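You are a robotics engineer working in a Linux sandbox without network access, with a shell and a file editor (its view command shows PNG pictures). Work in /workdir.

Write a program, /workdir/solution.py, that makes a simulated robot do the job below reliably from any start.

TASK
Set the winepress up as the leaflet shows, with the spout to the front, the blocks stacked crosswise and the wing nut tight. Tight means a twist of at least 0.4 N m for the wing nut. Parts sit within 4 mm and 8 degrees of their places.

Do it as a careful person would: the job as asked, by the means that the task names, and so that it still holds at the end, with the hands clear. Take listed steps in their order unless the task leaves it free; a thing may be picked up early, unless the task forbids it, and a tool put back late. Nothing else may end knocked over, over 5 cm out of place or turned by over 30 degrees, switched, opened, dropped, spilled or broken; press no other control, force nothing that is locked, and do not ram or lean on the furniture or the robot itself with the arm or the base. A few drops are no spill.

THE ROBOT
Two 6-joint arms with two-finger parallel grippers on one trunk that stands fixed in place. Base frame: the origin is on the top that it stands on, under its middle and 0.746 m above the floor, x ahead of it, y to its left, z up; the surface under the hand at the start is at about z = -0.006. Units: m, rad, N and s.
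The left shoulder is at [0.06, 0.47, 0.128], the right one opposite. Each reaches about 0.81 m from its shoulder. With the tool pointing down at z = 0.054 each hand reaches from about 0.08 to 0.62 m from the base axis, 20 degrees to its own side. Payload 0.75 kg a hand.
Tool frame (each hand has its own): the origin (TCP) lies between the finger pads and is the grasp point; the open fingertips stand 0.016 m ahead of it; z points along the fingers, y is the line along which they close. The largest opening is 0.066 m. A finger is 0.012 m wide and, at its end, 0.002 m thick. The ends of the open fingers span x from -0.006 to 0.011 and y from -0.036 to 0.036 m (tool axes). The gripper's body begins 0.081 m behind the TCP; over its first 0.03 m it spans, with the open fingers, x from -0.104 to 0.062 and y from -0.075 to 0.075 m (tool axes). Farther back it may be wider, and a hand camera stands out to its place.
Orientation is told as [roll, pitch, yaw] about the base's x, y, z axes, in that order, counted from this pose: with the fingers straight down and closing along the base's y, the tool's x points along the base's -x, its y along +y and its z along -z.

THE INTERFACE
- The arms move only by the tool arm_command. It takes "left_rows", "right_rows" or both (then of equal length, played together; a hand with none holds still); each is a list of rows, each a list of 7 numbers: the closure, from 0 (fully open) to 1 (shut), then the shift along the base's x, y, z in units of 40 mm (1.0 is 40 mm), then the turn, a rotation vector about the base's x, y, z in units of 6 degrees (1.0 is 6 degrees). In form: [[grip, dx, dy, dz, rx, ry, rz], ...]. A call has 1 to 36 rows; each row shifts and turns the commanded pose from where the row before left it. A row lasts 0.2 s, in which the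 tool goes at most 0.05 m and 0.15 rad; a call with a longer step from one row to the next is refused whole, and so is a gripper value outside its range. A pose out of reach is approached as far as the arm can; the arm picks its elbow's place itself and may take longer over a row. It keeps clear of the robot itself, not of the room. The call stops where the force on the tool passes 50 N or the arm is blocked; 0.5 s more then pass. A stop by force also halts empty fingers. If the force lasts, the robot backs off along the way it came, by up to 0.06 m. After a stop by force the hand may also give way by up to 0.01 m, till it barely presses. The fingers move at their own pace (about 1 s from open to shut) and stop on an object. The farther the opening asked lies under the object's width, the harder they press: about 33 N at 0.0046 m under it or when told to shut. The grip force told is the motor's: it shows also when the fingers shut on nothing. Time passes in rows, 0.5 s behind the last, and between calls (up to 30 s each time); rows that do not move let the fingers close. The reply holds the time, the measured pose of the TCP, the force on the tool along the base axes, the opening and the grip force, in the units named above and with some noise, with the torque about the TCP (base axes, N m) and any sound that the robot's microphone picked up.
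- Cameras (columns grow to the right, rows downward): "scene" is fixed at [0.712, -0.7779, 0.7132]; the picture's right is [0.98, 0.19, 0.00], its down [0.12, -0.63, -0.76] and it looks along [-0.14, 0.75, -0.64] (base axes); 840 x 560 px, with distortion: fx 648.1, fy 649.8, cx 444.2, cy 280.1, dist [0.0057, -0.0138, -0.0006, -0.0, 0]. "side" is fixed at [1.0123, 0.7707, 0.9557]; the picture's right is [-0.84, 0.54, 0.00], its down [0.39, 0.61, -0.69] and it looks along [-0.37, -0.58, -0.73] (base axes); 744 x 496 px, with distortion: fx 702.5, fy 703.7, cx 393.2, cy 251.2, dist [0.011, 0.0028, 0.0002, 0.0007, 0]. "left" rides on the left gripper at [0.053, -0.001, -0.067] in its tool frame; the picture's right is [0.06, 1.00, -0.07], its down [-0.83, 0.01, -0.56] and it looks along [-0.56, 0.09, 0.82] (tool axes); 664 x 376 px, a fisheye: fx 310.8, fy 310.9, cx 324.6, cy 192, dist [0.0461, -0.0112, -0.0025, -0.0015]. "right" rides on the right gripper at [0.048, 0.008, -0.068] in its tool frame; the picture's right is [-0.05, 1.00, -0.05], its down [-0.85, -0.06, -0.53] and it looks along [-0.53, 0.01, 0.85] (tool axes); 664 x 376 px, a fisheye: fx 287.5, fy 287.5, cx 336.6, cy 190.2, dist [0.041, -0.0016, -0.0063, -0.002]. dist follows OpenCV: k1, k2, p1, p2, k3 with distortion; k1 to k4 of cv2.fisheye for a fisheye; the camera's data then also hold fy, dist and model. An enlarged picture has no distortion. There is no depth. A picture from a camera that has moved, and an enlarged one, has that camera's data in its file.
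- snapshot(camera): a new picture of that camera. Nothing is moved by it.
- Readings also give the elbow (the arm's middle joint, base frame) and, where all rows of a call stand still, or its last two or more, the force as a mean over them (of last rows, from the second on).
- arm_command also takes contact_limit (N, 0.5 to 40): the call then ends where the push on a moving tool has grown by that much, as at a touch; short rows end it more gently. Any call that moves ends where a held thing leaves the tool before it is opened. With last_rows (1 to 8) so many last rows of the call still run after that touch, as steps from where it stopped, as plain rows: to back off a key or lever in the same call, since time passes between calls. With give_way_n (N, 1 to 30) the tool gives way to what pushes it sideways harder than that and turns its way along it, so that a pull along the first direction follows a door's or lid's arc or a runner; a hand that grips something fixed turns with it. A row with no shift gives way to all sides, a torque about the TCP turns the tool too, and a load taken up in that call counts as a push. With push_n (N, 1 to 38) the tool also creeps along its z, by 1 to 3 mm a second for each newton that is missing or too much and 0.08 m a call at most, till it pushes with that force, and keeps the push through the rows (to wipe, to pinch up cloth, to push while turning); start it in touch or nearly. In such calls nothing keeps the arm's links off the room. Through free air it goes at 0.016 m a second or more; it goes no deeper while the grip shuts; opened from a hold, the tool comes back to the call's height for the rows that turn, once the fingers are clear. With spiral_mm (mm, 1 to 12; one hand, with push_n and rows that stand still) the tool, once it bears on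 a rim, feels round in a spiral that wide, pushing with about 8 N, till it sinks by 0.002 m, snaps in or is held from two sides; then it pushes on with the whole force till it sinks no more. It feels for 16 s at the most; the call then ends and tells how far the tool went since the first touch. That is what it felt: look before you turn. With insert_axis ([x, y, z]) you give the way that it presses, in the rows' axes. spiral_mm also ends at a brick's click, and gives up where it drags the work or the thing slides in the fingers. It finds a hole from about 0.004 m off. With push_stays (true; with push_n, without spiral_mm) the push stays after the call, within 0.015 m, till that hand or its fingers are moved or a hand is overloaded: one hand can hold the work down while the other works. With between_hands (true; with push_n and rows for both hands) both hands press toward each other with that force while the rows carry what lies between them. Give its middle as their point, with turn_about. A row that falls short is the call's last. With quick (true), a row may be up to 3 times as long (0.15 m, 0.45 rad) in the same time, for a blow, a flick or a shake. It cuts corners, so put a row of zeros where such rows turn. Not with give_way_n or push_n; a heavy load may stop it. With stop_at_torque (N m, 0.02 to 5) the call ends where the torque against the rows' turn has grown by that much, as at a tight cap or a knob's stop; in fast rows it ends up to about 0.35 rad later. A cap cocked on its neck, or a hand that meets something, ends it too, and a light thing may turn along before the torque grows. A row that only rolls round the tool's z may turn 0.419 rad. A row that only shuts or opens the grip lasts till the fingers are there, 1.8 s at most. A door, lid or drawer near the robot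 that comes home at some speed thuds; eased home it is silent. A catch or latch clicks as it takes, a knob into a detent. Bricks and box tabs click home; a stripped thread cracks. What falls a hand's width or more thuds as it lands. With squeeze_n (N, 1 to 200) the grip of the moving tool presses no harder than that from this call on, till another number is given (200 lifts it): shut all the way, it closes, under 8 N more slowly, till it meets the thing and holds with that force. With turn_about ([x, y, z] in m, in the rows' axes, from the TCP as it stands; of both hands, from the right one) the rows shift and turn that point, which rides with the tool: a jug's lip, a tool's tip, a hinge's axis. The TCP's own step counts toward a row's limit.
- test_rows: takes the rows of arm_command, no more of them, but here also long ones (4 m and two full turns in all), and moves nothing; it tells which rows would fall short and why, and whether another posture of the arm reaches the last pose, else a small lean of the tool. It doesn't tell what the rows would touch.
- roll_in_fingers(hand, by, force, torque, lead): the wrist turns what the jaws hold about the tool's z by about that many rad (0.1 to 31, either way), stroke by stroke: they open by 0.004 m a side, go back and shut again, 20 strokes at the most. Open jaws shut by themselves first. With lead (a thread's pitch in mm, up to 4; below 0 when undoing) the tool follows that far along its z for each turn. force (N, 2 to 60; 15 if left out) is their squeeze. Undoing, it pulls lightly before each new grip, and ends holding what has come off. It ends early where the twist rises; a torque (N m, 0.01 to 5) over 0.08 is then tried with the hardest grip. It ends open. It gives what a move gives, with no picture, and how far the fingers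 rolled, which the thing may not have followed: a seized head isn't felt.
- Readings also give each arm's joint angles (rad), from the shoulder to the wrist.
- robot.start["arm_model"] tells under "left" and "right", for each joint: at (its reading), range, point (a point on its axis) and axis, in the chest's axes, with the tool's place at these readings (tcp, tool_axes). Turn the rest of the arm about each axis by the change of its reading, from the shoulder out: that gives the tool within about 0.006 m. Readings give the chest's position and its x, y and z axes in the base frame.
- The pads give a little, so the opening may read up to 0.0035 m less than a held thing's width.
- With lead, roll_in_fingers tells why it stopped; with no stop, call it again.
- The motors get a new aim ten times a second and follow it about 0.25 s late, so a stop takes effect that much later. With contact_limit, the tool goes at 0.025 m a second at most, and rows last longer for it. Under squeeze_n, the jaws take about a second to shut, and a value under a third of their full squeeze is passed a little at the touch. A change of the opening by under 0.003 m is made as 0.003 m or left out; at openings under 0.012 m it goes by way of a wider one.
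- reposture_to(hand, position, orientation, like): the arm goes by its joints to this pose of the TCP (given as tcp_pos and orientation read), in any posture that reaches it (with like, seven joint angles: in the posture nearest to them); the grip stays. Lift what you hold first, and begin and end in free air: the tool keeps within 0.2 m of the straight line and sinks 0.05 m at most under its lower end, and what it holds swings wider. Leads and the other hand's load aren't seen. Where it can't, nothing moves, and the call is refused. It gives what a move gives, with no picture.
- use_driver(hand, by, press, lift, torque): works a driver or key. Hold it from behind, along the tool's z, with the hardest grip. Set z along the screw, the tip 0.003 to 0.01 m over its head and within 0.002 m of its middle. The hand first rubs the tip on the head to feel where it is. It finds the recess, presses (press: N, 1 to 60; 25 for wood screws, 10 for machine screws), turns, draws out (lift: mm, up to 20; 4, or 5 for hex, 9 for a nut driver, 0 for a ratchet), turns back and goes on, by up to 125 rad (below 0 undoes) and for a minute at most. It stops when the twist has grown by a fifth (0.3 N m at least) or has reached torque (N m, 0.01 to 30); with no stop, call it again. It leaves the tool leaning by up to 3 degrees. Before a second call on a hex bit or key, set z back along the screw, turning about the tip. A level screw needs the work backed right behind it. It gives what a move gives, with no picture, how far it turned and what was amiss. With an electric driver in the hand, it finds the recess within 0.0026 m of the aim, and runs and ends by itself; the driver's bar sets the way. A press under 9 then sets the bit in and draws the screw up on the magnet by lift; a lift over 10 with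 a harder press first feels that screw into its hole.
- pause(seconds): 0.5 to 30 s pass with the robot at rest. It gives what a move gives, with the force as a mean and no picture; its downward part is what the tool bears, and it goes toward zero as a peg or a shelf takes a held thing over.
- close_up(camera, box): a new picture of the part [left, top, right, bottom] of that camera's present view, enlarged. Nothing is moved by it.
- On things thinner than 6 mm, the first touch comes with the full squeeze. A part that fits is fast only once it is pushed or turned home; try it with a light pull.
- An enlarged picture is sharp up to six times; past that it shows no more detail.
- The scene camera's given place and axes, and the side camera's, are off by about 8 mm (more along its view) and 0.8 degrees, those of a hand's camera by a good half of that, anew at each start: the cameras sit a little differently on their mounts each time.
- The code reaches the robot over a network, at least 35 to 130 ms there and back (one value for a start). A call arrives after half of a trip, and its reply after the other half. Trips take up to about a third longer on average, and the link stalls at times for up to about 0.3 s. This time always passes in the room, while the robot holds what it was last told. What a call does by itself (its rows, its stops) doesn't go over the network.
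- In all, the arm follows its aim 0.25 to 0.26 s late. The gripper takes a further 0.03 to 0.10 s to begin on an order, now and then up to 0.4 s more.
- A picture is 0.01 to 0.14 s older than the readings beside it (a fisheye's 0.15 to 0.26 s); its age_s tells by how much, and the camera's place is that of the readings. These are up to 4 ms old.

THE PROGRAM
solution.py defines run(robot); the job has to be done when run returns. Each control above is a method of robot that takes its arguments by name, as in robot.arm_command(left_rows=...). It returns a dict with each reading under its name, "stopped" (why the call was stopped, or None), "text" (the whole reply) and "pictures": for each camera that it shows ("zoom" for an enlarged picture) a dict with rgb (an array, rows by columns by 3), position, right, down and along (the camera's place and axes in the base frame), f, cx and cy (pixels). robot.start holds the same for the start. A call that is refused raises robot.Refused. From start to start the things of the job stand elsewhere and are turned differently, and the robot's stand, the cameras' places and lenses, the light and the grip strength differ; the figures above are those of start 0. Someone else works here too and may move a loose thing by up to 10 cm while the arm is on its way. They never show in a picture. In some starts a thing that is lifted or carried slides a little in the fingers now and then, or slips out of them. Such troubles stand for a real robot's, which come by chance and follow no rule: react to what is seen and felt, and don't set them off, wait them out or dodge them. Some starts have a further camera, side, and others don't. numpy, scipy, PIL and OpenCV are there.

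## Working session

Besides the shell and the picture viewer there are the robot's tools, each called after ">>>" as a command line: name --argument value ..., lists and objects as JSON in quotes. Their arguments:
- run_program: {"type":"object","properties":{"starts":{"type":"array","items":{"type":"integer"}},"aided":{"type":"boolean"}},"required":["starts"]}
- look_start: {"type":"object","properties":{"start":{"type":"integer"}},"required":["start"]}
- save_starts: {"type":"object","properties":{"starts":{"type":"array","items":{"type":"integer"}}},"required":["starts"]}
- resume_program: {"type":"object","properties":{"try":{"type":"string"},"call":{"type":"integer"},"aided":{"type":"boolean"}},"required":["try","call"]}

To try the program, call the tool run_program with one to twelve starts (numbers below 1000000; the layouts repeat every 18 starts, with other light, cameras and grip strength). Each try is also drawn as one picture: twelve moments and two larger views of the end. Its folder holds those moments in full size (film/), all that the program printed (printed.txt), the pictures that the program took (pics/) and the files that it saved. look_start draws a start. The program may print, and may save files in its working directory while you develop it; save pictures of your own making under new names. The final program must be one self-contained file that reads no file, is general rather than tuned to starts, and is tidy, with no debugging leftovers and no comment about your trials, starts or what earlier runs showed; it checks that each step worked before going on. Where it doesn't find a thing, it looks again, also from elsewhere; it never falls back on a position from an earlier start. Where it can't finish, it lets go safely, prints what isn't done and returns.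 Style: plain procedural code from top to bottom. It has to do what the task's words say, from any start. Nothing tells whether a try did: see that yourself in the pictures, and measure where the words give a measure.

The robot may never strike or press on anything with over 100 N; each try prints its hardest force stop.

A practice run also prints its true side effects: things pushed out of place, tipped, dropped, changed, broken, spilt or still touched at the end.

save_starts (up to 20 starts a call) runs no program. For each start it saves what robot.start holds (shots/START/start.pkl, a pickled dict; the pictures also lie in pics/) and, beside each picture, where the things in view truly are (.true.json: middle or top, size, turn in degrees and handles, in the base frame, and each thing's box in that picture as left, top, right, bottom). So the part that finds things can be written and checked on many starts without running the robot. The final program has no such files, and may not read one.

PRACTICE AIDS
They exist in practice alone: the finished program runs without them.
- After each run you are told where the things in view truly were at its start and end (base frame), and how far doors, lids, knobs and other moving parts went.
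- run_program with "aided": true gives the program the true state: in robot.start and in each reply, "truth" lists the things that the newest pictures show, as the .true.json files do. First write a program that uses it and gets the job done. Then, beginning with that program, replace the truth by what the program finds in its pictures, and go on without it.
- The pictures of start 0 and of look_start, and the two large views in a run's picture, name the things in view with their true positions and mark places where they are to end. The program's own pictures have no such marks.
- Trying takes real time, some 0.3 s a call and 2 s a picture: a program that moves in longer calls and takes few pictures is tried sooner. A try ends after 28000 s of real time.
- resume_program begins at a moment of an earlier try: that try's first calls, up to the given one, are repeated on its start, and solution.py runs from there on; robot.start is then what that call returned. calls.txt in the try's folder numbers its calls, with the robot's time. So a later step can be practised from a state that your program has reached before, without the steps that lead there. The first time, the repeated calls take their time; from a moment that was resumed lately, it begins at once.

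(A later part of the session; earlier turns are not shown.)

```bash
cd /workdir && export OMP_NUM_THREADS=1 OPENBLAS_NUM_THREADS=1 && python3 dev/judge.py 046; ls runs/046_start1819; grep WIND runs/046_start1819/log.txt | head -80
```

```text
046_start1803 OK  pa 0.9 ba 1.1 mo 1.2 mo 2.0 lo 1.4/2 lo 2.2 up 0.9 up 1.5 pl 1.7 nu 0.7 gap 0.6 3033s
046_start1804 OK  pa 0.4 ba 1.4 mo 0.4 mo 1.7 lo 3.9 lo 1.7 up 1.0 up 2.8/2 pl 1.0 nu 0.5 gap 0.2 3295s
046_start1805 OK  pa 1.2 ba 0.9 mo 1.5 mo 1.5 lo 1.4 lo 1.2 up 1.5 up 1.7 pl 1.2 nu 0.5 gap 0.4 3057s
046_start1819 OK  pa 1.4 ba 0.5 mo 2.5 mo 2.2 lo 3.5 lo 2.2 up 1.1 up 2.0 pl 1.2 nu 0.4 gap 1.2 4042s
046_start1848 OK  pa 1.7 ba 1.6/2 mo 1.2 mo 2.8 lo 1.7 lo 2.2 up 1.9 up 2.0 pl 1.3 nu 0.6 gap -0.2 3190s
046_start1923 OK  pa 1.0 ba 0.4 mo 2.0 mo 1.4 lo 0.8/3 lo 1.1 up 1.6/2 up 1.8/2 pl 0.6 nu 0.4 gap 0.2 2982s
calls.txt
drives.pkl
end.pkl
film
film.png
log.txt
p0002.pkl
p0002.png
p0004.pkl
p0004.png
p0006.pkl
p0006.png
p0008.pkl
p0008.png
p0009.pkl
p0009.png
p0010.pkl
p0010.png
p0011.pkl
p0011.png
p0012.pkl
p0012.png
p0014.pkl
p0014.png
p0015.pkl
p0015.png
p0017.pkl
p0017.png
p0018.pkl
p0018.png
p0020.pkl
p0020.png
p0024.pkl
p0024.png
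p0029.pkl
p0029.png
p0030.pkl
p0030.png
p0032.pkl
p0032.png
p0033.pkl
p0033.png
p0037.pkl
p0037.png
p0038.pkl
p0038.png
p0039.pkl
p0039.png
p0042.pkl
p0042.png
p0043.pkl
p0043.png
p0044.pkl
p0044.png
p0045.pkl
p0045.png
p0047.pkl
p0047.png
p0050.pkl
p0050.png
p0054.pkl
p0054.png
p0057.pkl
p0057.png
p0058.pkl
p0058.png
p0060.pkl
p0060.png
p0063.pkl
p0063.png
p0069.pkl
p0069.png
p0072.pkl
p0072.png
p0074.pkl
p0074.png
p0075.pkl
p0075.png
p0076.pkl
p0076.png
p0082.pkl
p0082.png
p0083.pkl
p0083.png
p0084.pkl
p0084.png
p0086.pkl
p0086.png
p0087.pkl
p0087.png
p0089.pkl
p0089.png
p0090.pkl
p0090.png
p0092.pkl
p0092.png
p0093.pkl
p0093.png
p0095.pkl
p0095.png
p0096.pkl
p0096.png
p0101.pkl
p0101.png
p0102.pkl
p0102.png
p0103.pkl
p0103.png
p0106.pkl
p0106.png
p0110.pkl
p0110.png
p0115.pkl
p0115.png
p0117.pkl
p0117.png
p0118.pkl
p0118.png
p0119.pkl
p0119.png
p0121.pkl
p0121.png
p0122.pkl
p0122.png
p0123.pkl
p0123.png
p0125.pkl
p0125.png
p0126.pkl
p0126.png
p0128.pkl
p0128.png
p0129.pkl
p0129.png
p0131.pkl
p0131.png
p0132.pkl
p0132.png
p0134.pkl
p0134.png
p0135.pkl
p0135.png
p0140.pkl
p0140.png
p0141.pkl
p0141.png
p0142.pkl
p0142.png
p0145.pkl
p0145.png
p0147.pkl
p0147.png
p0150.pkl
p0150.png
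p0157.pkl
p0157.png
p0160.pkl
p0160.png
p0161.pkl
p0161.png
p0167.pkl
p0167.png
p0168.pkl
p0168.png
p0172.pkl
p0172.png
p0175.pkl
p0175.png
p0180.pkl
p0180.png
p0182.pkl
p0182.png
p0183.pkl
p0183.png
p0184.pkl
p0184.png
p0188.pkl
p0188.png
p0189.pkl
p0189.png
p0190.pkl
p0190.png
p0192.pkl
p0192.png
p0193.pkl
p0193.png
p0195.pkl
p0195.png
p0196.pkl
p0196.png
p0201.pkl
p0201.png
p0202.pkl
p0202.png
p0203.pkl
p0203.png
p0206.pkl
p0206.png
p0210.pkl
p0210.png
p0214.pkl
p0214.png
p0217.pkl
p0217.png
p0218.pkl
p0218.png
p0220.pkl
p0220.png
p0223.pkl
p0223.png
p0229.pkl
p0229.png
p0232.pkl
p0232.png
p0234.pkl
p0234.png
p0235.pkl
p0235.png
p0236.pkl
p0236.png
p0240.pkl
p0240.png
p0241.pkl
p0241.png
p0242.pkl
p0242.png
p0244.pkl
p0244.png
p0245.pkl
p0245.png
p0247.pkl
p0247.png
p0248.pkl
p0248.png
p0253.pkl
p0253.png
p0254.pkl
p0254.png
p0255.pkl
p0255.png
p0258.pkl
p0258.png
p0261.pkl
p0261.png
p0265.pkl
p0265.png
p0268.pkl
p0268.png
p0269.pkl
p0269.png
p0270.pkl
p0270.png
p0276.pkl
p0276.png
p0277.pkl
p0277.png
p0278.pkl
p0278.png
p0280.pkl
p0280.png
p0281.pkl
p0281.png
p0286.pkl
p0286.png
p0287.pkl
p0287.png
p0288.pkl
p0288.png
p0291.pkl
p0291.png
p0295.pkl
p0295.png
p0299.pkl
p0299.png
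p0302.pkl
p0302.png
p0303.pkl
p0303.png
p0304.pkl
p0304.png
p0310.pkl
p0310.png
p0311.pkl
p0311.png
p0312.pkl
p0312.png
p0315.pkl
p0315.png
p0316.pkl
p0316.png
p0317.pkl
p0317.png
p0319.pkl
p0319.png
p0320.pkl
p0320.png
p0326.pkl
p0326.png
p0327.pkl
p0327.png
p0328.pkl
p0328.png
p0330.pkl
p0330.png
p0333.pkl
p0333.png
p0336.pkl
p0336.png
p0341.pkl
p0341.png
p0343.pkl
p0343.png
p0344.pkl
p0344.png
p0345.pkl
p0345.png
p0351.pkl
p0351.png
p0352.pkl
p0352.png
p0353.pkl
p0353.png
p0355.pkl
p0355.png
p0356.pkl
p0356.png
p0361.pkl
p0361.png
p0362.pkl
p0362.png
p0363.pkl
p0363.png
p0366.pkl
p0366.png
p0370.pkl
p0370.png
p0374.pkl
p0374.png
p0377.pkl
p0377.png
p0378.pkl
p0378.png
p0379.pkl
p0379.png
p0383.pkl
p0383.png
p0384.pkl
p0384.png
p0385.pkl
p0385.png
p0387.pkl
p0387.png
p0388.pkl
p0388.png
p0393.pkl
p0393.png
p0394.pkl
p0394.png
p0395.pkl
p0395.png
p0397.pkl
p0397.png
p0400.pkl
p0400.png
p0403.pkl
p0403.png
p0407.pkl
p0407.png
p0409.pkl
p0409.png
p0410.pkl
p0410.png
p0411.pkl
p0411.png
p0414.pkl
p0414.png
p0415.pkl
p0415.png
p0416.pkl
p0416.png
p0418.pkl
p0418.png
p0419.pkl
p0419.png
p0424.pkl
p0424.png
p0425.pkl
p0425.png
p0426.pkl
p0426.png
p0429.pkl
p0429.png
p0432.pkl
p0432.png
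p0436.pkl
p0436.png
p0439.pkl
p0439.png
p0440.pkl
p0440.png
p0441.pkl
p0441.png
p0445.pkl
p0445.png
p0446.pkl
p0446.png
p0447.pkl
p0447.png
p0449.pkl
p0449.png
p0450.pkl
p0450.png
p0452.pkl
p0452.png
p0453.pkl
p0453.png
p0459.pkl
p0459.png
p0460.pkl
p0460.png
p0461.pkl
p0461.png
p0464.pkl
p0464.png
p0466.pkl
p0466.png
p0473.pkl
p0473.png
p0474.pkl
p0474.png
p0476.pkl
p0476.png
p0482.pkl
p0482.png
p0490.pkl
p0490.png
p0492.pkl
p0492.png
p0493.pkl
p0493.png
p0494.pkl
p0494.png
p0500.pkl
p0500.png
p0501.pkl
p0501.png
p0502.pkl
p0502.png
p0504.pkl
p0504.png
p0505.pkl
p0505.png
p0510.pkl
p0510.png
p0511.pkl
p0511.png
p0512.pkl
p0512.png
p0515.pkl
p0515.png
p0518.pkl
p0518.png
p0519.pkl
p0519.png
p0520.pkl
p0520.png
p0521.pkl
p0521.png
p0532.pkl
p0532.png
p0533.pkl
p0533.png
p0534.pkl
p0534.png
p0541.pkl
p0541.png
p0542.pkl
p0542.png
p0544.pkl
p0544.png
p0545.pkl
p0545.png
p0547.pkl
p0547.png
p0548.pkl
p0548.png
p0550.pkl
p0550.png
p0551.pkl
p0551.png
p0553.pkl
p0553.png
p0554.pkl
p0554.png
p0556.pkl
p0556.png
p0557.pkl
p0557.png
p0559.pkl
p0559.png
p0560.pkl
p0560.png
p0562.pkl
p0562.png
p0563.pkl
p0563.png
p0565.pkl
p0565.png
p0566.pkl
p0566.png
p0568.pkl
p0568.png
p0569.pkl
p0569.png
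p0571.pkl
p0571.png
p0572.pkl
p0572.png
p0575.pkl
p0575.png
p0576.pkl
p0576.png
p0577.pkl
p0577.png
p0592.pkl
p0592.png
p0593.pkl
p0593.png
p0594.pkl
p0594.png
p0614.pkl
p0614.png
p0615.pkl
p0615.png
p0616.pkl
p0616.png
p0622.pkl
p0622.png
p0623.pkl
p0623.png
p0625.pkl
p0625.png
p0626.pkl
p0626.png
p0628.pkl
p0628.png
p0629.pkl
p0629.png
p0631.pkl
p0631.png
p0632.pkl
p0632.png
p0634.pkl
p0634.png
p0635.pkl
p0635.png
p0637.pkl
p0637.png
p0638.pkl
p0638.png
p0640.pkl
p0640.png
p0641.pkl
p0641.png
p0643.pkl
p0643.png
p0644.pkl
p0644.png
p0646.pkl
p0646.png
p0647.pkl
p0647.png
p0649.pkl
p0649.png
p0650.pkl
p0650.png
p0652.pkl
p0652.png
p0653.pkl
p0653.png
p0656.pkl
p0656.png
p0657.pkl
p0657.png
p0658.pkl
p0658.png
p0676.pkl
p0676.png
p0677.pkl
p0677.png
p0678.pkl
p0678.png
p0687.pkl
p0687.png
p0688.pkl
p0688.png
p0689.pkl
p0689.png
p0696.pkl
p0696.png
p0697.pkl
p0697.png
p0699.pkl
p0699.png
p0700.pkl
p0700.png
p0702.pkl
p0702.png
p0703.pkl
p0703.png
p0705.pkl
p0705.png
p0706.pkl
p0706.png
p0708.pkl
p0708.png
p0709.pkl
p0709.png
p0711.pkl
p0711.png
p0712.pkl
p0712.png
p0714.pkl
p0714.png
p0715.pkl
p0715.png
p0717.pkl
p0717.png
p0718.pkl
p0718.png
p0720.pkl
p0720.png
p0721.pkl
p0721.png
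p0723.pkl
p0723.png
p0724.pkl
p0724.png
p0726.pkl
p0726.png
p0727.pkl
p0727.png
p0730.pkl
p0730.png
p0731.pkl
p0731.png
p0732.pkl
p0732.png
p0746.pkl
p0746.png
p0747.pkl
p0747.png
p0748.pkl
p0748.png
p0755.pkl
p0755.png
p0756.pkl
p0756.png
p0758.pkl
p0758.png
p0759.pkl
p0759.png
p0761.pkl
p0761.png
p0762.pkl
p0762.png
p0764.pkl
p0764.png
p0765.pkl
p0765.png
p0767.pkl
p0767.png
p0768.pkl
p0768.png
p0770.pkl
p0770.png
p0771.pkl
p0771.png
p0773.pkl
p0773.png
p0774.pkl
p0774.png
p0776.pkl
p0776.png
p0777.pkl
p0777.png
p0779.pkl
p0779.png
p0780.pkl
p0780.png
p0782.pkl
p0782.png
p0783.pkl
p0783.png
p0785.pkl
p0785.png
p0786.pkl
p0786.png
p0789.pkl
p0789.png
p0790.pkl
p0790.png
p0791.pkl
p0791.png
p0802.pkl
p0802.png
p0803.pkl
p0803.png
p0804.pkl
p0804.png
p0811.pkl
p0811.png
p0812.pkl
p0812.png
p0814.pkl
p0814.png
p0815.pkl
p0815.png
p0817.pkl
p0817.png
p0818.pkl
p0818.png
p0820.pkl
p0820.png
p0821.pkl
p0821.png
p0823.pkl
p0823.png
p0824.pkl
p0824.png
p0826.pkl
p0826.png
p0827.pkl
p0827.png
p0829.pkl
p0829.png
p0830.pkl
p0830.png
p0832.pkl
p0832.png
p0833.pkl
p0833.png
p0835.pkl
p0835.png
p0836.pkl
p0836.png
p0838.pkl
p0838.png
p0839.pkl
p0839.png
p0841.pkl
p0841.png
p0842.pkl
p0842.png
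p0845.pkl
p0845.png
p0846.pkl
p0846.png
p0847.pkl
p0847.png
p0863.pkl
p0863.png
p0864.pkl
p0864.png
p0865.pkl
p0865.png
p0874.pkl
p0874.png
p0875.pkl
p0875.png
p0877.pkl
p0877.png
p0878.pkl
p0878.png
p0880.pkl
p0880.png
p0881.pkl
p0881.png
p0883.pkl
p0883.png
p0884.pkl
p0884.png
p0886.pkl
p0886.png
p0887.pkl
p0887.png
p0889.pkl
p0889.png
p0890.pkl
p0890.png
p0892.pkl
p0892.png
p0893.pkl
p0893.png
p0895.pkl
p0895.png
p0896.pkl
p0896.png
p0898.pkl
p0898.png
p0899.pkl
p0899.png
p0901.pkl
p0901.png
p0902.pkl
p0902.png
p0904.pkl
p0904.png
p0905.pkl
p0905.png
p0908.pkl
p0908.png
p0909.pkl
p0909.png
p0910.pkl
p0910.png
p0927.pkl
p0927.png
p0928.pkl
p0928.png
p0929.pkl
p0929.png
p0949.pkl
p0949.png
p0950.pkl
p0950.png
p0951.pkl
p0951.png
p0959.pkl
p0959.png
p0960.pkl
p0960.png
p0962.pkl
p0962.png
p0963.pkl
p0963.png
p0965.pkl
p0965.png
p0966.pkl
p0966.png
p0968.pkl
p0968.png
p0969.pkl
p0969.png
p0971.pkl
p0971.png
p0972.pkl
p0972.png
p0974.pkl
p0974.png
p0975.pkl
p0975.png
p0977.pkl
p0977.png
p0978.pkl
p0978.png
p0980.pkl
p0980.png
p0981.pkl
p0981.png
p0983.pkl
p0983.png
p0984.pkl
p0984.png
p0986.pkl
p0986.png
p0987.pkl
p0987.png
p0989.pkl
p0989.png
p0990.pkl
p0990.png
p0993.pkl
p0993.png
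p0994.pkl
p0994.png
p0995.pkl
p0995.png
p1015.pkl
p1015.png
p1016.pkl
p1016.png
p1017.pkl
p1017.png
p1028.pkl
p1028.png
p1029.pkl
p1029.png
p1030.pkl
p1030.png
p1037.pkl
p1037.png
p1038.pkl
p1038.png
p1040.pkl
p1040.png
p1041.pkl
p1041.png
p1043.pkl
p1043.png
p1044.pkl
p1044.png
p1046.pkl
p1046.png
p1047.pkl
p1047.png
p1049.pkl
p1049.png
p1050.pkl
p1050.png
p1052.pkl
p1052.png
p1053.pkl
p1053.png
p1055.pkl
p1055.png
p1056.pkl
p1056.png
p1058.pkl
p1058.png
p1059.pkl
p1059.png
p1061.pkl
p1061.png
p1062.pkl
p1062.png
p1064.pkl
p1064.png
p1065.pkl
p1065.png
p1067.pkl
p1067.png
p1068.pkl
p1068.png
p1071.pkl
p1071.png
p1072.pkl
p1072.png
p1073.pkl
p1073.png
p1088.pkl
p1088.png
p1089.pkl
p1089.png
p1090.pkl
p1090.png
p1110.pkl
p1110.png
p1111.pkl
p1111.png
p1112.pkl
p1112.png
p1118.pkl
p1118.png
p1119.pkl
p1119.png
p1121.pkl
p1121.png
p1122.pkl
p1122.png
p1124.pkl
p1124.png
p1125.pkl
p1125.png
p1127.pkl
p1127.png
p1128.pkl
p1128.png
p1130.pkl
p1130.png
p1131.pkl
p1131.png
p1133.pkl
p1133.png
p1134.pkl
p1134.png
p1136.pkl
p1136.png
p1137.pkl
p1137.png
p1139.pkl
p1139.png
p1140.pkl
p1140.png
p1142.pkl
p1142.png
p1143.pkl
p1143.png
p1145.pkl
p1145.png
p1146.pkl
p1146.png
p1148.pkl
p1148.png
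p1149.pkl
p1149.png
p1152.pkl
p1152.png
p1153.pkl
p1153.png
p1154.pkl
p1154.png
p1174.pkl
p1174.png
p1175.pkl
p1175.png
p1176.pkl
p1176.png
p1179.pkl
p1179.png
p1181.pkl
p1181.png
p1182.pkl
p1182.png
p1183.pkl
p1183.png
p1184.pkl
p1184.png
pics
printed.txt
rows.pkl
solution.py
start.pkl
step_basket.pkl
step_lower.pkl
step_moon.pkl
step_nut.pkl
step_pan.pkl
step_plate.pkl
step_tighten.pkl
step_upper.pkl
c534 t861 WIND left 7 18 22 0 gap 9.8 yaw 28 [(0.213, -152.0, 0)] [([0.45, 0.014], 95.0, 0)] pa(-1,1 y-0) ba(2,1 y180) mo(-1,-1 y-0) mo(1,-1 y180) bl(-0,-21 y-179) bl(-2,19 y1) bl(-21,-1 y-90) bl(20,1 y-89) pl(0,-0 y-138) nu(1,1 y113)
c577 t909 WIND left 1 -1 -3 1 -6 -8 -0 -5 -4 -3 -3 1 gap 9.4 yaw -33 [(0.212, 147.0, 0)] [([0.45, 0.015], 95.0, 0)] pa(-1,1 y-0) ba(1,1 y180) mo(-2,-1 y-0) mo(0,-1 y180) bl(-1,-21 y180) bl(-3,19 y1) bl(-21,-1 y-90) bl(20,1 y-89) pl(-1,-0 y-138) nu(-0,1 y52)
c594 t936 WIND left -4 7 4 -2 -1 7 7 14 0 gap 8.9 yaw -137 [(0.212, 43.0, 0)] [([0.45, 0.015], 95.0, 0)] pa(-1,0 y-0) ba(1,1 y180) mo(-2,-1 y-0) mo(0,-1 y180) bl(-1,-21 y180) bl(-3,18 y1) bl(-22,-1 y-90) bl(20,1 y-89) pl(-1,-0 y-138) nu(-1,-0 y-52)
c616 t976 WIND left -4 10 6 8 -1 1 1 5 5 -0 11 29 0 gap 8.2 yaw 69 [(0.211, -111.0, 0)] [([0.455, 0.018], 91.0, 0)] pa(-1,0 y-0) ba(1,-0 y-180) mo(-0,-1 y-0) mo(1,-2 y-180) bl(-1,-22 y-180) bl(-2,18 y1) bl(-20,-2 y-90) bl(20,1 y-89) pl(-0,-0 y-138) nu(1,-0 y158)
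c658 t1027 WIND left 17 -2 -3 -2 -7 -3 -5 -1 -2 -7 -7 1 gap 8.0 yaw 14 [(0.211, -166.0, 0)] [([0.455, 0.018], 91.0, 0)] pa(-1,0 y-0) ba(1,-0 y-180) mo(-0,-1 y-0) mo(1,-2 y-180) bl(-1,-22 y-180) bl(-2,18 y1) bl(-20,-2 y-90) bl(20,1 y-89) pl(-0,-0 y-138) nu(1,-0 y103)
c678 t1059 WIND left -2 3 1 5 4 -7 1 5 7 2 17 0 gap 7.3 yaw -133 [(0.21, 47.0, 0)] [([0.455, 0.019], 91.0, 0)] pa(-2,0 y-0) ba(-0,-0 y-180) mo(-1,-1 y-0) mo(-0,-2 y-180) bl(-2,-22 y-180) bl(-3,18 y1) bl(-21,-2 y-90) bl(19,1 y-89) pl(-1,0 y-138) nu(-0,-0 y-44)
c689 t1081 WIND left 6 21 0 gap 7.3 yaw -153 [(0.21, 26.0, 0)] [([0.455, 0.019], 91.0, 0)] pa(-2,0 y-0) ba(-0,-0 y-180) mo(-1,-1 y-0) mo(-0,-2 y-180) bl(-2,-22 y-180) bl(-3,18 y1) bl(-21,-2 y-90) bl(19,1 y-89) pl(-1,0 y-138) nu(-0,-0 y-65)
c732 t1128 WIND left -3 -2 -6 -0 -5 -6 -4 -3 -10 -1 2 1 gap 7.0 yaw 148 [(0.21, -31.0, 0)] [([0.455, 0.019], 91.0, 0)] pa(-1,0 y-0) ba(-0,-0 y-180) mo(-1,-1 y-0) mo(-0,-2 y-180) bl(-2,-22 y-180) bl(-3,18 y1) bl(-21,-2 y-90) bl(19,1 y-89) pl(-1,0 y-138) nu(-0,-0 y-122)
c748 t1154 WIND left -9 1 5 1 8 24 0 gap 6.6 yaw 80 [(0.21, -99.0, 0)] [([0.458, 0.021], 89.0, 0)] pa(-1,0 y0) ba(0,-0 y-180) mo(-2,-2 y0) mo(-1,-1 y-180) bl(-1,-22 y-180) bl(-3,18 y1) bl(-22,-1 y-90) bl(18,0 y-89) pl(-2,-0 y-138) nu(-1,-0 y172)
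c791 t1205 WIND left 34 1 -2 -2 -3 -2 -2 -2 -7 -1 -9 1 gap 6.6 yaw 25 [(0.209, -155.0, 0)] [([0.458, 0.021], 89.0, 0)] pa(-1,0 y0) ba(0,-0 y-180) mo(-2,-2 y0) mo(-1,-1 y-180) bl(-1,-22 y-180) bl(-3,18 y1) bl(-22,-1 y-90) bl(18,0 y-89) pl(-2,-1 y-138) nu(-1,-0 y116)
c804 t1226 WIND left 13 21 0 gap 6.4 yaw 7 [(0.209, -173.0, 0)] [([0.458, 0.021], 89.0, 0)] pa(-1,0 y0) ba(0,-0 y-180) mo(-2,-2 y0) mo(-1,-1 y-180) bl(-1,-22 y-180) bl(-3,18 y1) bl(-22,-1 y-90) bl(18,0 y-89) pl(-2,-1 y-138) nu(-1,-0 y98)
c847 t1274 WIND left -0 -4 -2 -6 -5 -5 -9 -4 -9 -9 -10 1 gap 6.1 yaw -47 [(0.209, 133.0, 0)] [([0.459, 0.021], 89.0, 0)] pa(-1,0 y0) ba(0,1 y-180) mo(-2,-2 y0) mo(-1,-1 y-180) bl(-1,-21 y-180) bl(-3,19 y1) bl(-22,-0 y-90) bl(18,1 y-90) pl(-2,-0 y-138) nu(-1,-0 y44)
c865 t1302 WIND left -5 -0 9 6 11 23 0 gap 5.8 yaw -120 [(0.209, 60.0, 0)] [([0.461, 0.022], 88.0, 0)] pa(-1,1 y-0) ba(1,1 y179) mo(-1,-1 y-1) mo(-0,-1 y179) bl(-2,-21 y-180) bl(-3,19 y-0) bl(-21,-1 y-91) bl(19,1 y-90) pl(-1,-0 y-139) nu(-0,1 y-28)
c910 t1355 WIND left 31 14 0 -11 5 3 5 -6 5 4 -4 1 gap 5.6 yaw -178 [(0.209, 2.0, 0)] [([0.461, 0.022], 88.0, 0)] pa(-1,1 y-0) ba(1,1 y179) mo(-1,-1 y-1) mo(-0,-1 y179) bl(-2,-21 y-180) bl(-3,19 y-0) bl(-21,-1 y-91) bl(19,1 y-90) pl(-1,-0 y-139) nu(-0,1 y-86)
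c929 t1385 WIND left -8 6 8 -2 -0 0 1 6 9 10 0 gap 5.0 yaw 49 [(0.208, -131.0, 0)] [([0.462, 0.023], 87.0, 0)] pa(-1,0 y-1) ba(-0,-0 y179) mo(-1,-1 y-1) mo(0,-2 y179) bl(-2,-22 y-180) bl(-3,18 y-0) bl(-22,-1 y-91) bl(19,-0 y-90) pl(-1,-1 y-139) nu(-0,-0 y142)
c951 t1425 WIND left 11 13 4 3 6 9 -2 7 -7 6 6 4 32 0 gap 4.2 yaw -123 [(0.207, 57.0, 0)] [([0.463, 0.023], 87.0, 0)] pa(-1,1 y-1) ba(-0,1 y179) mo(-1,-0 y-1) mo(-0,-1 y179) bl(-2,-21 y-180) bl(-3,19 y-0) bl(-22,-0 y-91) bl(19,1 y-90) pl(-1,-0 y-139) nu(-0,1 y-30)
c995 t1477 WIND left 35 9 -1 -3 2 -4 -8 -9 2 1 5 1 gap 3.9 yaw -179 [(0.207, 1.0, 0)] [([0.463, 0.023], 87.0, 0)] pa(-1,1 y-1) ba(-0,1 y179) mo(-1,-0 y-1) mo(-0,-1 y179) bl(-2,-21 y-180) bl(-3,19 y-0) bl(-22,-0 y-91) bl(19,1 y-90) pl(-1,-0 y-139) nu(-0,1 y-86)
c1017 t1512 WIND left -1 -0 -4 1 -4 5 1 4 15 17 0 gap 3.4 yaw 49 [(0.206, -131.0, 0)] [([0.464, 0.024], 86.0, 0)] pa(-1,0 y0) ba(-1,1 y179) mo(-2,-1 y-1) mo(0,-1 y179) bl(-1,-21 y180) bl(-2,19 y0) bl(-21,-1 y-90) bl(19,0 y-90) pl(0,-0 y-139) nu(-1,-0 y143)
c1030 t1537 WIND left 17 4 26 0 gap 3.3 yaw 16 [(0.206, -164.0, 0)] [([0.464, 0.024], 86.0, 0)] pa(-1,0 y0) ba(0,1 y179) mo(-2,-1 y-1) mo(0,-1 y179) bl(-1,-21 y180) bl(-2,19 y0) bl(-21,-1 y-90) bl(19,0 y-90) pl(0,-0 y-139) nu(-1,-0 y110)
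c1073 t1583 WIND left 7 -1 -1 -8 -5 -6 -4 -5 -6 -8 -6 1 gap 3.0 yaw -39 [(0.206, 141.0, 0)] [([0.464, 0.024], 86.0, 0)] pa(-1,0 y0) ba(0,-0 y179) mo(-1,-1 y-1) mo(0,-2 y179) bl(-1,-22 y180) bl(-2,18 y0) bl(-21,-2 y-91) bl(19,0 y-90) pl(0,-0 y-139) nu(-1,-0 y55)
c1090 t1610 WIND left 0 5 2 3 3 8 12 0 gap 2.6 yaw -130 [(0.206, 49.0, 0)] [([0.464, 0.024], 86.0, 0)] pa(-1,0 y0) ba(0,-0 y179) mo(-1,-1 y-1) mo(0,-2 y179) bl(-1,-22 y180) bl(-2,18 y0) bl(-21,-2 y-91) bl(19,0 y-90) pl(0,-1 y-139) nu(0,-0 y-37)
c1112 t1649 WIND left 5 10 6 11 -0 0 -7 -2 7 3 9 9 32 0 gap 1.7 yaw 57 [(0.205, -123.0, 0)] [([0.465, 0.025], 85.0, 0)] pa(-1,-0 y0) ba(-0,-0 y179) mo(-1,-2 y-1) mo(1,-2 y179) bl(-1,-22 y-180) bl(-2,18 y0) bl(-21,-2 y-91) bl(20,-0 y-90) pl(-0,-1 y-139) nu(-0,-0 y152)
c1154 t1698 WIND left 15 -9 1 -0 3 -2 -6 -7 3 -0 -3 1 gap 1.6 yaw 1 [(0.205, -179.0, 0)] [([0.465, 0.025], 85.0, 0)] pa(-1,-0 y0) ba(-0,-0 y179) mo(-1,-2 y-1) mo(1,-2 y179) bl(-1,-22 y-180) bl(-2,18 y0) bl(-21,-2 y-91) bl(20,-0 y-90) pl(-0,-1 y-139) nu(-0,-0 y96)
c1176 t1732 WIND left 4 -2 3 5 -2 2 6 1 15 39 0 gap 1.0 yaw -128 [(0.204, 52.0, 0)] [([0.465, 0.025], 85.0, 0)] pa(-1,-0 y0) ba(-0,-0 y179) mo(-1,-2 y-1) mo(1,-2 y179) bl(-1,-22 y-180) bl(-2,18 y0) bl(-21,-2 y-91) bl(20,-0 y-90) pl(-0,-1 y-139) nu(-0,-0 y-33)
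```

```bash
cd /workdir && wc -l src/*.py && cat src/h_nut.py
```

```text
   152 src/a_geometry.py
   311 src/b_shapes.py
   261 src/c_vision.py
   247 src/e_motion.py
   198 src/f_plan.py
   175 src/g_search.py
   386 src/g_skills.py
   195 src/h_nut.py
   156 src/z_run.py
  2081 total
# ---------------------------------------------------------------- sliding the stand

def slide_costs(shifts):
    """For each shift of the stand a cost that grows with its length, near other things and near the board's edge."""
    outline, tree = np.vstack([skin("stand")[:300], swept((0.085, 0.05), np.arange(0, 6.3, 0.15))]), obstacles("stand")
    free = np.min([tree.query(apply(frame(shifts * part) @ place("stand"), outline), distance_upper_bound=0.05)[0].min(1) for part in (0.5, 1)], 0)
    feet = apply(frame(shifts) @ place("stand"), swept((0.095 * scale(), 0), LEGS * DEG))
    return 0.3 * norm(shifts) + 0.015 * (norm(shifts) > 0.001) + 3 * np.maximum(0.03 - free, 0) + ~over_board(feet, 0.014).all(1)


def reach_to(hand, shifts):
    return norm((place("stand")[:3, 3] + shifts - SHOULDER[hand])[..., :2])


def sliding_grip(way):
    """The hand and the grip that best take the stand through these poses."""
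    (level, costs), tree, found = grips("stand"), obstacles("stand"), [(12, None, None)]
    for hand in HANDS:
        tools = way[:, None] @ level
        total = costs + strain(joints_for(hand, np.concatenate([tools, backed_off(tools)]))).max(0)
        usable = np.flatnonzero(np.isfinite(total))
        if len(usable):
            total[usable] += grip_crowding("stand", way[0], hand, tools[0, usable], 0, tree)
            found.append((total.min(), hand, level[total.argmin()]))
    return min(found, key=lambda choice: choice[0])[1:]


def slide_stand(shift):
    """Slides the bare stand by its spindle, and looks at it every few centimetres. The aim leads by what the drag holds back."""
    way = frame(np.linspace(0, 1, int(norm(shift) / 0.06) + 2)[:, None] * shift) @ place("stand")
    hand, grip = sliding_grip(way)
    if hand is None:
        raise Trouble("there is no free grip on the stand")
    stand_by(other(hand), [raised(pose @ grip, height) for pose in way for height in (0, 0.1)])
    grasp("stand", hand, grip)
    poses, lag = way[1:] @ inverse(way[0]) @ tool(hand), np.zeros(3)
    for pose in [*poses, poses[-1]]:
        before, aim = tool(hand), frame(lag) @ pose
        glide(hand, aim, 0.005)
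        lag = (difference(aim, tool(hand)) * FLAT)[:3] / 2
        state["belief"]["stand"] = nudged(before, difference(tool(hand), before) * FLAT) @ inverse(before) @ place("stand")
        loosen(["stand"], 0.003 * SLID)
        loosen(known(("board", "stand", *PARTS)), 0.002 * FLAT)
        if not sees("stand", hand, "scene"):
            raise Trouble("the stand did not come along")
    release(hand, "stand")
    loosen(["stand"], 0.002 * SLID)
    sees("stand", hand, other(hand), "scene")


def shut_in(name, shift):
    """Whether a block would be much harder to take once the stand is shifted and bears the pan and the basket."""
    poses, present = aside(name, place("stand")[:3, 3] + shift), saved()
    now = best_plan(name, inverse(place("stand")) @ poses)[0]
    state["belief"]["stand"] = frame(shift) @ place("stand")
    for part in known(("pan", "basket")):
        state["belief"][part] = on_stand(places(part)[0][0])
    later = best_plan(name, inverse(place("stand")) @ poses)[0]
    state.update(present)
    return later > now + 2


def slide_between_arms():
    """Slides the stand to where both arms reach over it, the one with the basket best. A block that it would shut in is moved first."""
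    shifts = np.array([(x, y, 0) for x in range(-12, 13) for y in range(-12, 13) if np.hypot(x, y) < 12.5]) * 0.01
    near, far = [reach_to(hand, shifts) for hand in sorted(HANDS, key=lambda hand: norm(SHOULDER[hand] - middle_of("basket")))]
    shift = shifts[(2 * np.maximum(near - 0.58, 0) + np.maximum(far - 0.625, 0) + slide_costs(shifts)).argmin()]
    for name in sorted(known(BLOCKS), key=lambda name: (not carrier(name), from_spindle(name)))[:2]:
        if carrier(name) or shut_in(name, shift):
            move_aside(name, place("stand")[:3, 3] + shift)
    if norm(shift) > 0.001:
        slide_stand(shift)


# ---------------------------------------------------------------- the nut

FINGERTIP = np.array([0.003, 0, 0.011])
PITCH = 0.0017 / (2 * np.pi)
FORK, OVER_WINGS, PLAY = 0.06, 0.06, 27 * DEG
SEATED, TIGHT = 0.2, 0.4


def cranking(stance, angles, height=0.0):
    """Tool poses that put the shut fingertips on the circle of the nut's wings, at these azimuths.

    A stance is the azimuth that the fingers point to, their tilt, and how much more they tilt on the far side.
    """
    azimuth, tilt, more = stance
    tips = place("nut")[:3, 3] + swept((0.035 * scale(), 0.026 * scale() + height), angles)
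    return frame(tips) @ pointing(azimuth, tilt + more * np.cos(angles - azimuth)) @ frame(-FINGERTIP)


def points_nut():
    """Pushes the lying nut round until a wing points at the nearer shoulder. Tells whether there was a need and a way.

    A wing is pushed away where the arm reaches so far. Fingers that draw it near bear on its top, so that the nut
    pivots on its rim: it turns farther than they go, and may tip.
    """
    hand = min(HANDS, key=lambda hand: norm(place("nut")[:3, 3] - SHOULDER[hand]))
    far, tree, ways = bearing(hand, place("nut")[:3, 3]), obstacles("nut"), []
    off = wrapped(heading(place("nut")) - far, np.pi)
    for turning, drawn in product((off, off - np.sign(off) * np.pi), (False, True)):
        arc = np.linspace(abs(turning) + 42 * DEG, 17 * DEG + 0.4 * abs(turning) * drawn, int(abs(turning) / (8 * DEG)) + 5)
        angles = far + np.pi * drawn + np.sign(turning) * arc
        for tilt, more in np.array([(25, 0), (33, 0), (41, 0), (48, 0), (46, 6), (50, 6), (53, 6), (56, 7), (59, 7)]) * DEG:
            joints = joints_for(hand, cranking((far, tilt, more), angles))
            if np.isfinite(strain(joints, 0.5)).all():
                cost = (strain(joints, 0.5) + 3 * crowding(hand, joints, 0, tree)).max() + (tilt + more) / (40 * DEG)
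                ways += [(cost + abs(turning) * (1 + 3 * drawn), (far, tilt, more), angles)] if cost < 6 else []
    if abs(off) < 25 * DEG or not ways:
        return False
    _, stance, angles = min(ways, key=lambda way: way[0])
    stand_by(other(hand), cranking(stance, angles))
    open_to(hand, FULL_OPENING)
    travel(hand, backed_off(cranking(stance, angles)[0]))
    find_again("nut", hand)
    open_to(hand, 0)
    glide(hand, cranking(stance, angles, 0.028)[0])
    settle(hand, cranking(stance, angles)[0], 0.004, 0.003)
    drive(hand, joints_for(hand, cranking(stance, np.r_[angles[1:], angles[-2:-6:-1]])))
    back_off(hand)
    open_to(hand, FULL_OPENING)
    state["pushes"] += 1
    views = views_of("nut", hand, "scene")
    del state["belief"]["nut"]
    find_things(views[:1], views[1:])
    survey()
    return True


def over_nut(hand, roll, swing=0.0, back=0.0):
    """The tool astride the nut's hub, as upright as its reach allows.

    It is rolled clockwise about its own axis, swung clockwise about the spindle and drawn back by so much.
    """
    centre, tilts = place("nut")[:3, 3] + 0.025 * scale() * Z, np.arange(60) * DEG
    poses = frame(centre) @ pointing(bearing(hand, centre) - swing, tilts) @ frame(-back * Z)
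    return poses[(strain(joints_for(hand, poses), 0.6) + 100 * tilts).argmin()] @ about(Z, roll) @ frame(-0.002 * X)


def sees_nut(hand, *further):
    """Whether the nut has turned with the fingers. It also learns whether the press has."""
    loosen(["nut"], [0.0002, 0.0002, 0.0002, 0.004, 0.004, 0.1])
    loosen(stack(), [0.001, 0.001, 0, 0.002, 0.002, 0.03])
    return follow(["stand"], views_of("stand", hand, *further, radius=0.2)).get("nut", 0) >= GOOD_MATCH


def wind(hand, seated):
    """Turns the nut through one stroke, with the open fingers against both wings. Gives the torques felt.

    A free nut is spun by the wrist until it seats. For a seated one the whole hand swings round the spindle, so that
    the fingers do not climb the wings. That ends at twice the torque asked or where the whole press turns.
    """
    swing = -25 * DEG * seated
    first = (bearing(hand, place("nut")[:3, 3]) - swing - heading(place("nut")) - 25 * DEG) % np.pi - 120 * DEG
    if seated:
        step, limit, stroke = 5 * DEG, 2 * TIGHT, [(first + PLAY, angle) for angle in np.linspace(swing, -swing, 11)]
    else:
        step, limit, stroke = 14 * DEG, SEATED, [(angle, 0) for angle in np.arange(first + PLAY, 150 * DEG, 14 * DEG)]
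    drive(hand, route(hand, [read_joints(hand), joints_for(hand, over_nut(hand, first, swing, OVER_WINGS))], 0.03))
    settle(hand, over_nut(hand, first, swing, 0.04), 0.003, 0.005)
    settle(hand, over_nut(hand, first, swing), 0.0015)
    before, torques = place("stand"), []
    for (roll, swing), pose in zip(stroke, [over_nut(hand, *angles) for angles in stroke]):
        glide(hand, pose, 0.05)
        state["belief"]["nut"] = nudged(place("nut"), -step * bool(torques) * np.array([0, 0, PITCH, 0, 0, 1]))
        torques.append((motor_torques(hand) - torque_bounds(hand, read_joints(hand))[1])[5])
        astray = norm(difference(tool(hand), over_nut(hand, roll, swing))[:3]) > 0.009 or seated and not sees_nut(hand, "scene")
        if astray or torques[-1] > limit or abs(difference(place("stand"), before)[5]) > 7 * DEG:
            break
    glide(hand, over_nut(hand, roll - PLAY, swing))
    glide(hand, over_nut(hand, roll - PLAY, swing, OVER_WINGS))
    if not sees_nut(hand, other(hand), "scene"):
        raise Trouble("the nut has not turned with the fingers")
    return torques


def tighten():
    """Winds the nut down to the plate and on. Gives the torque that it took there, as felt in at least two steps."""
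    hand, torques = min(HANDS, key=lambda hand: reach_to(hand, 0)), [0.0, 0.0]
    stand_by(other(hand), [over_nut(hand, 0)])
    open_to(hand, FORK)
    travel(hand, over_nut(hand, 0, 0, OVER_WINGS))
    find_again("stand", hand)
    check_turn("nut", views_of("nut", hand, other(hand), "scene"))
    before = place("stand")
    for _ in range(24):
        torques += wind(hand, torques[-1] > SEATED)
        if sorted(torques)[-2] > 1.3 * TIGHT or abs(difference(place("stand"), before)[5]) > 18 * DEG:
            break
    if difference(place("nut"), place("plate"))[2] > 0.023 * scale() + 0.003:
        raise Trouble("the nut has not come down to the plate")
    return sorted(torques)[-2]
```

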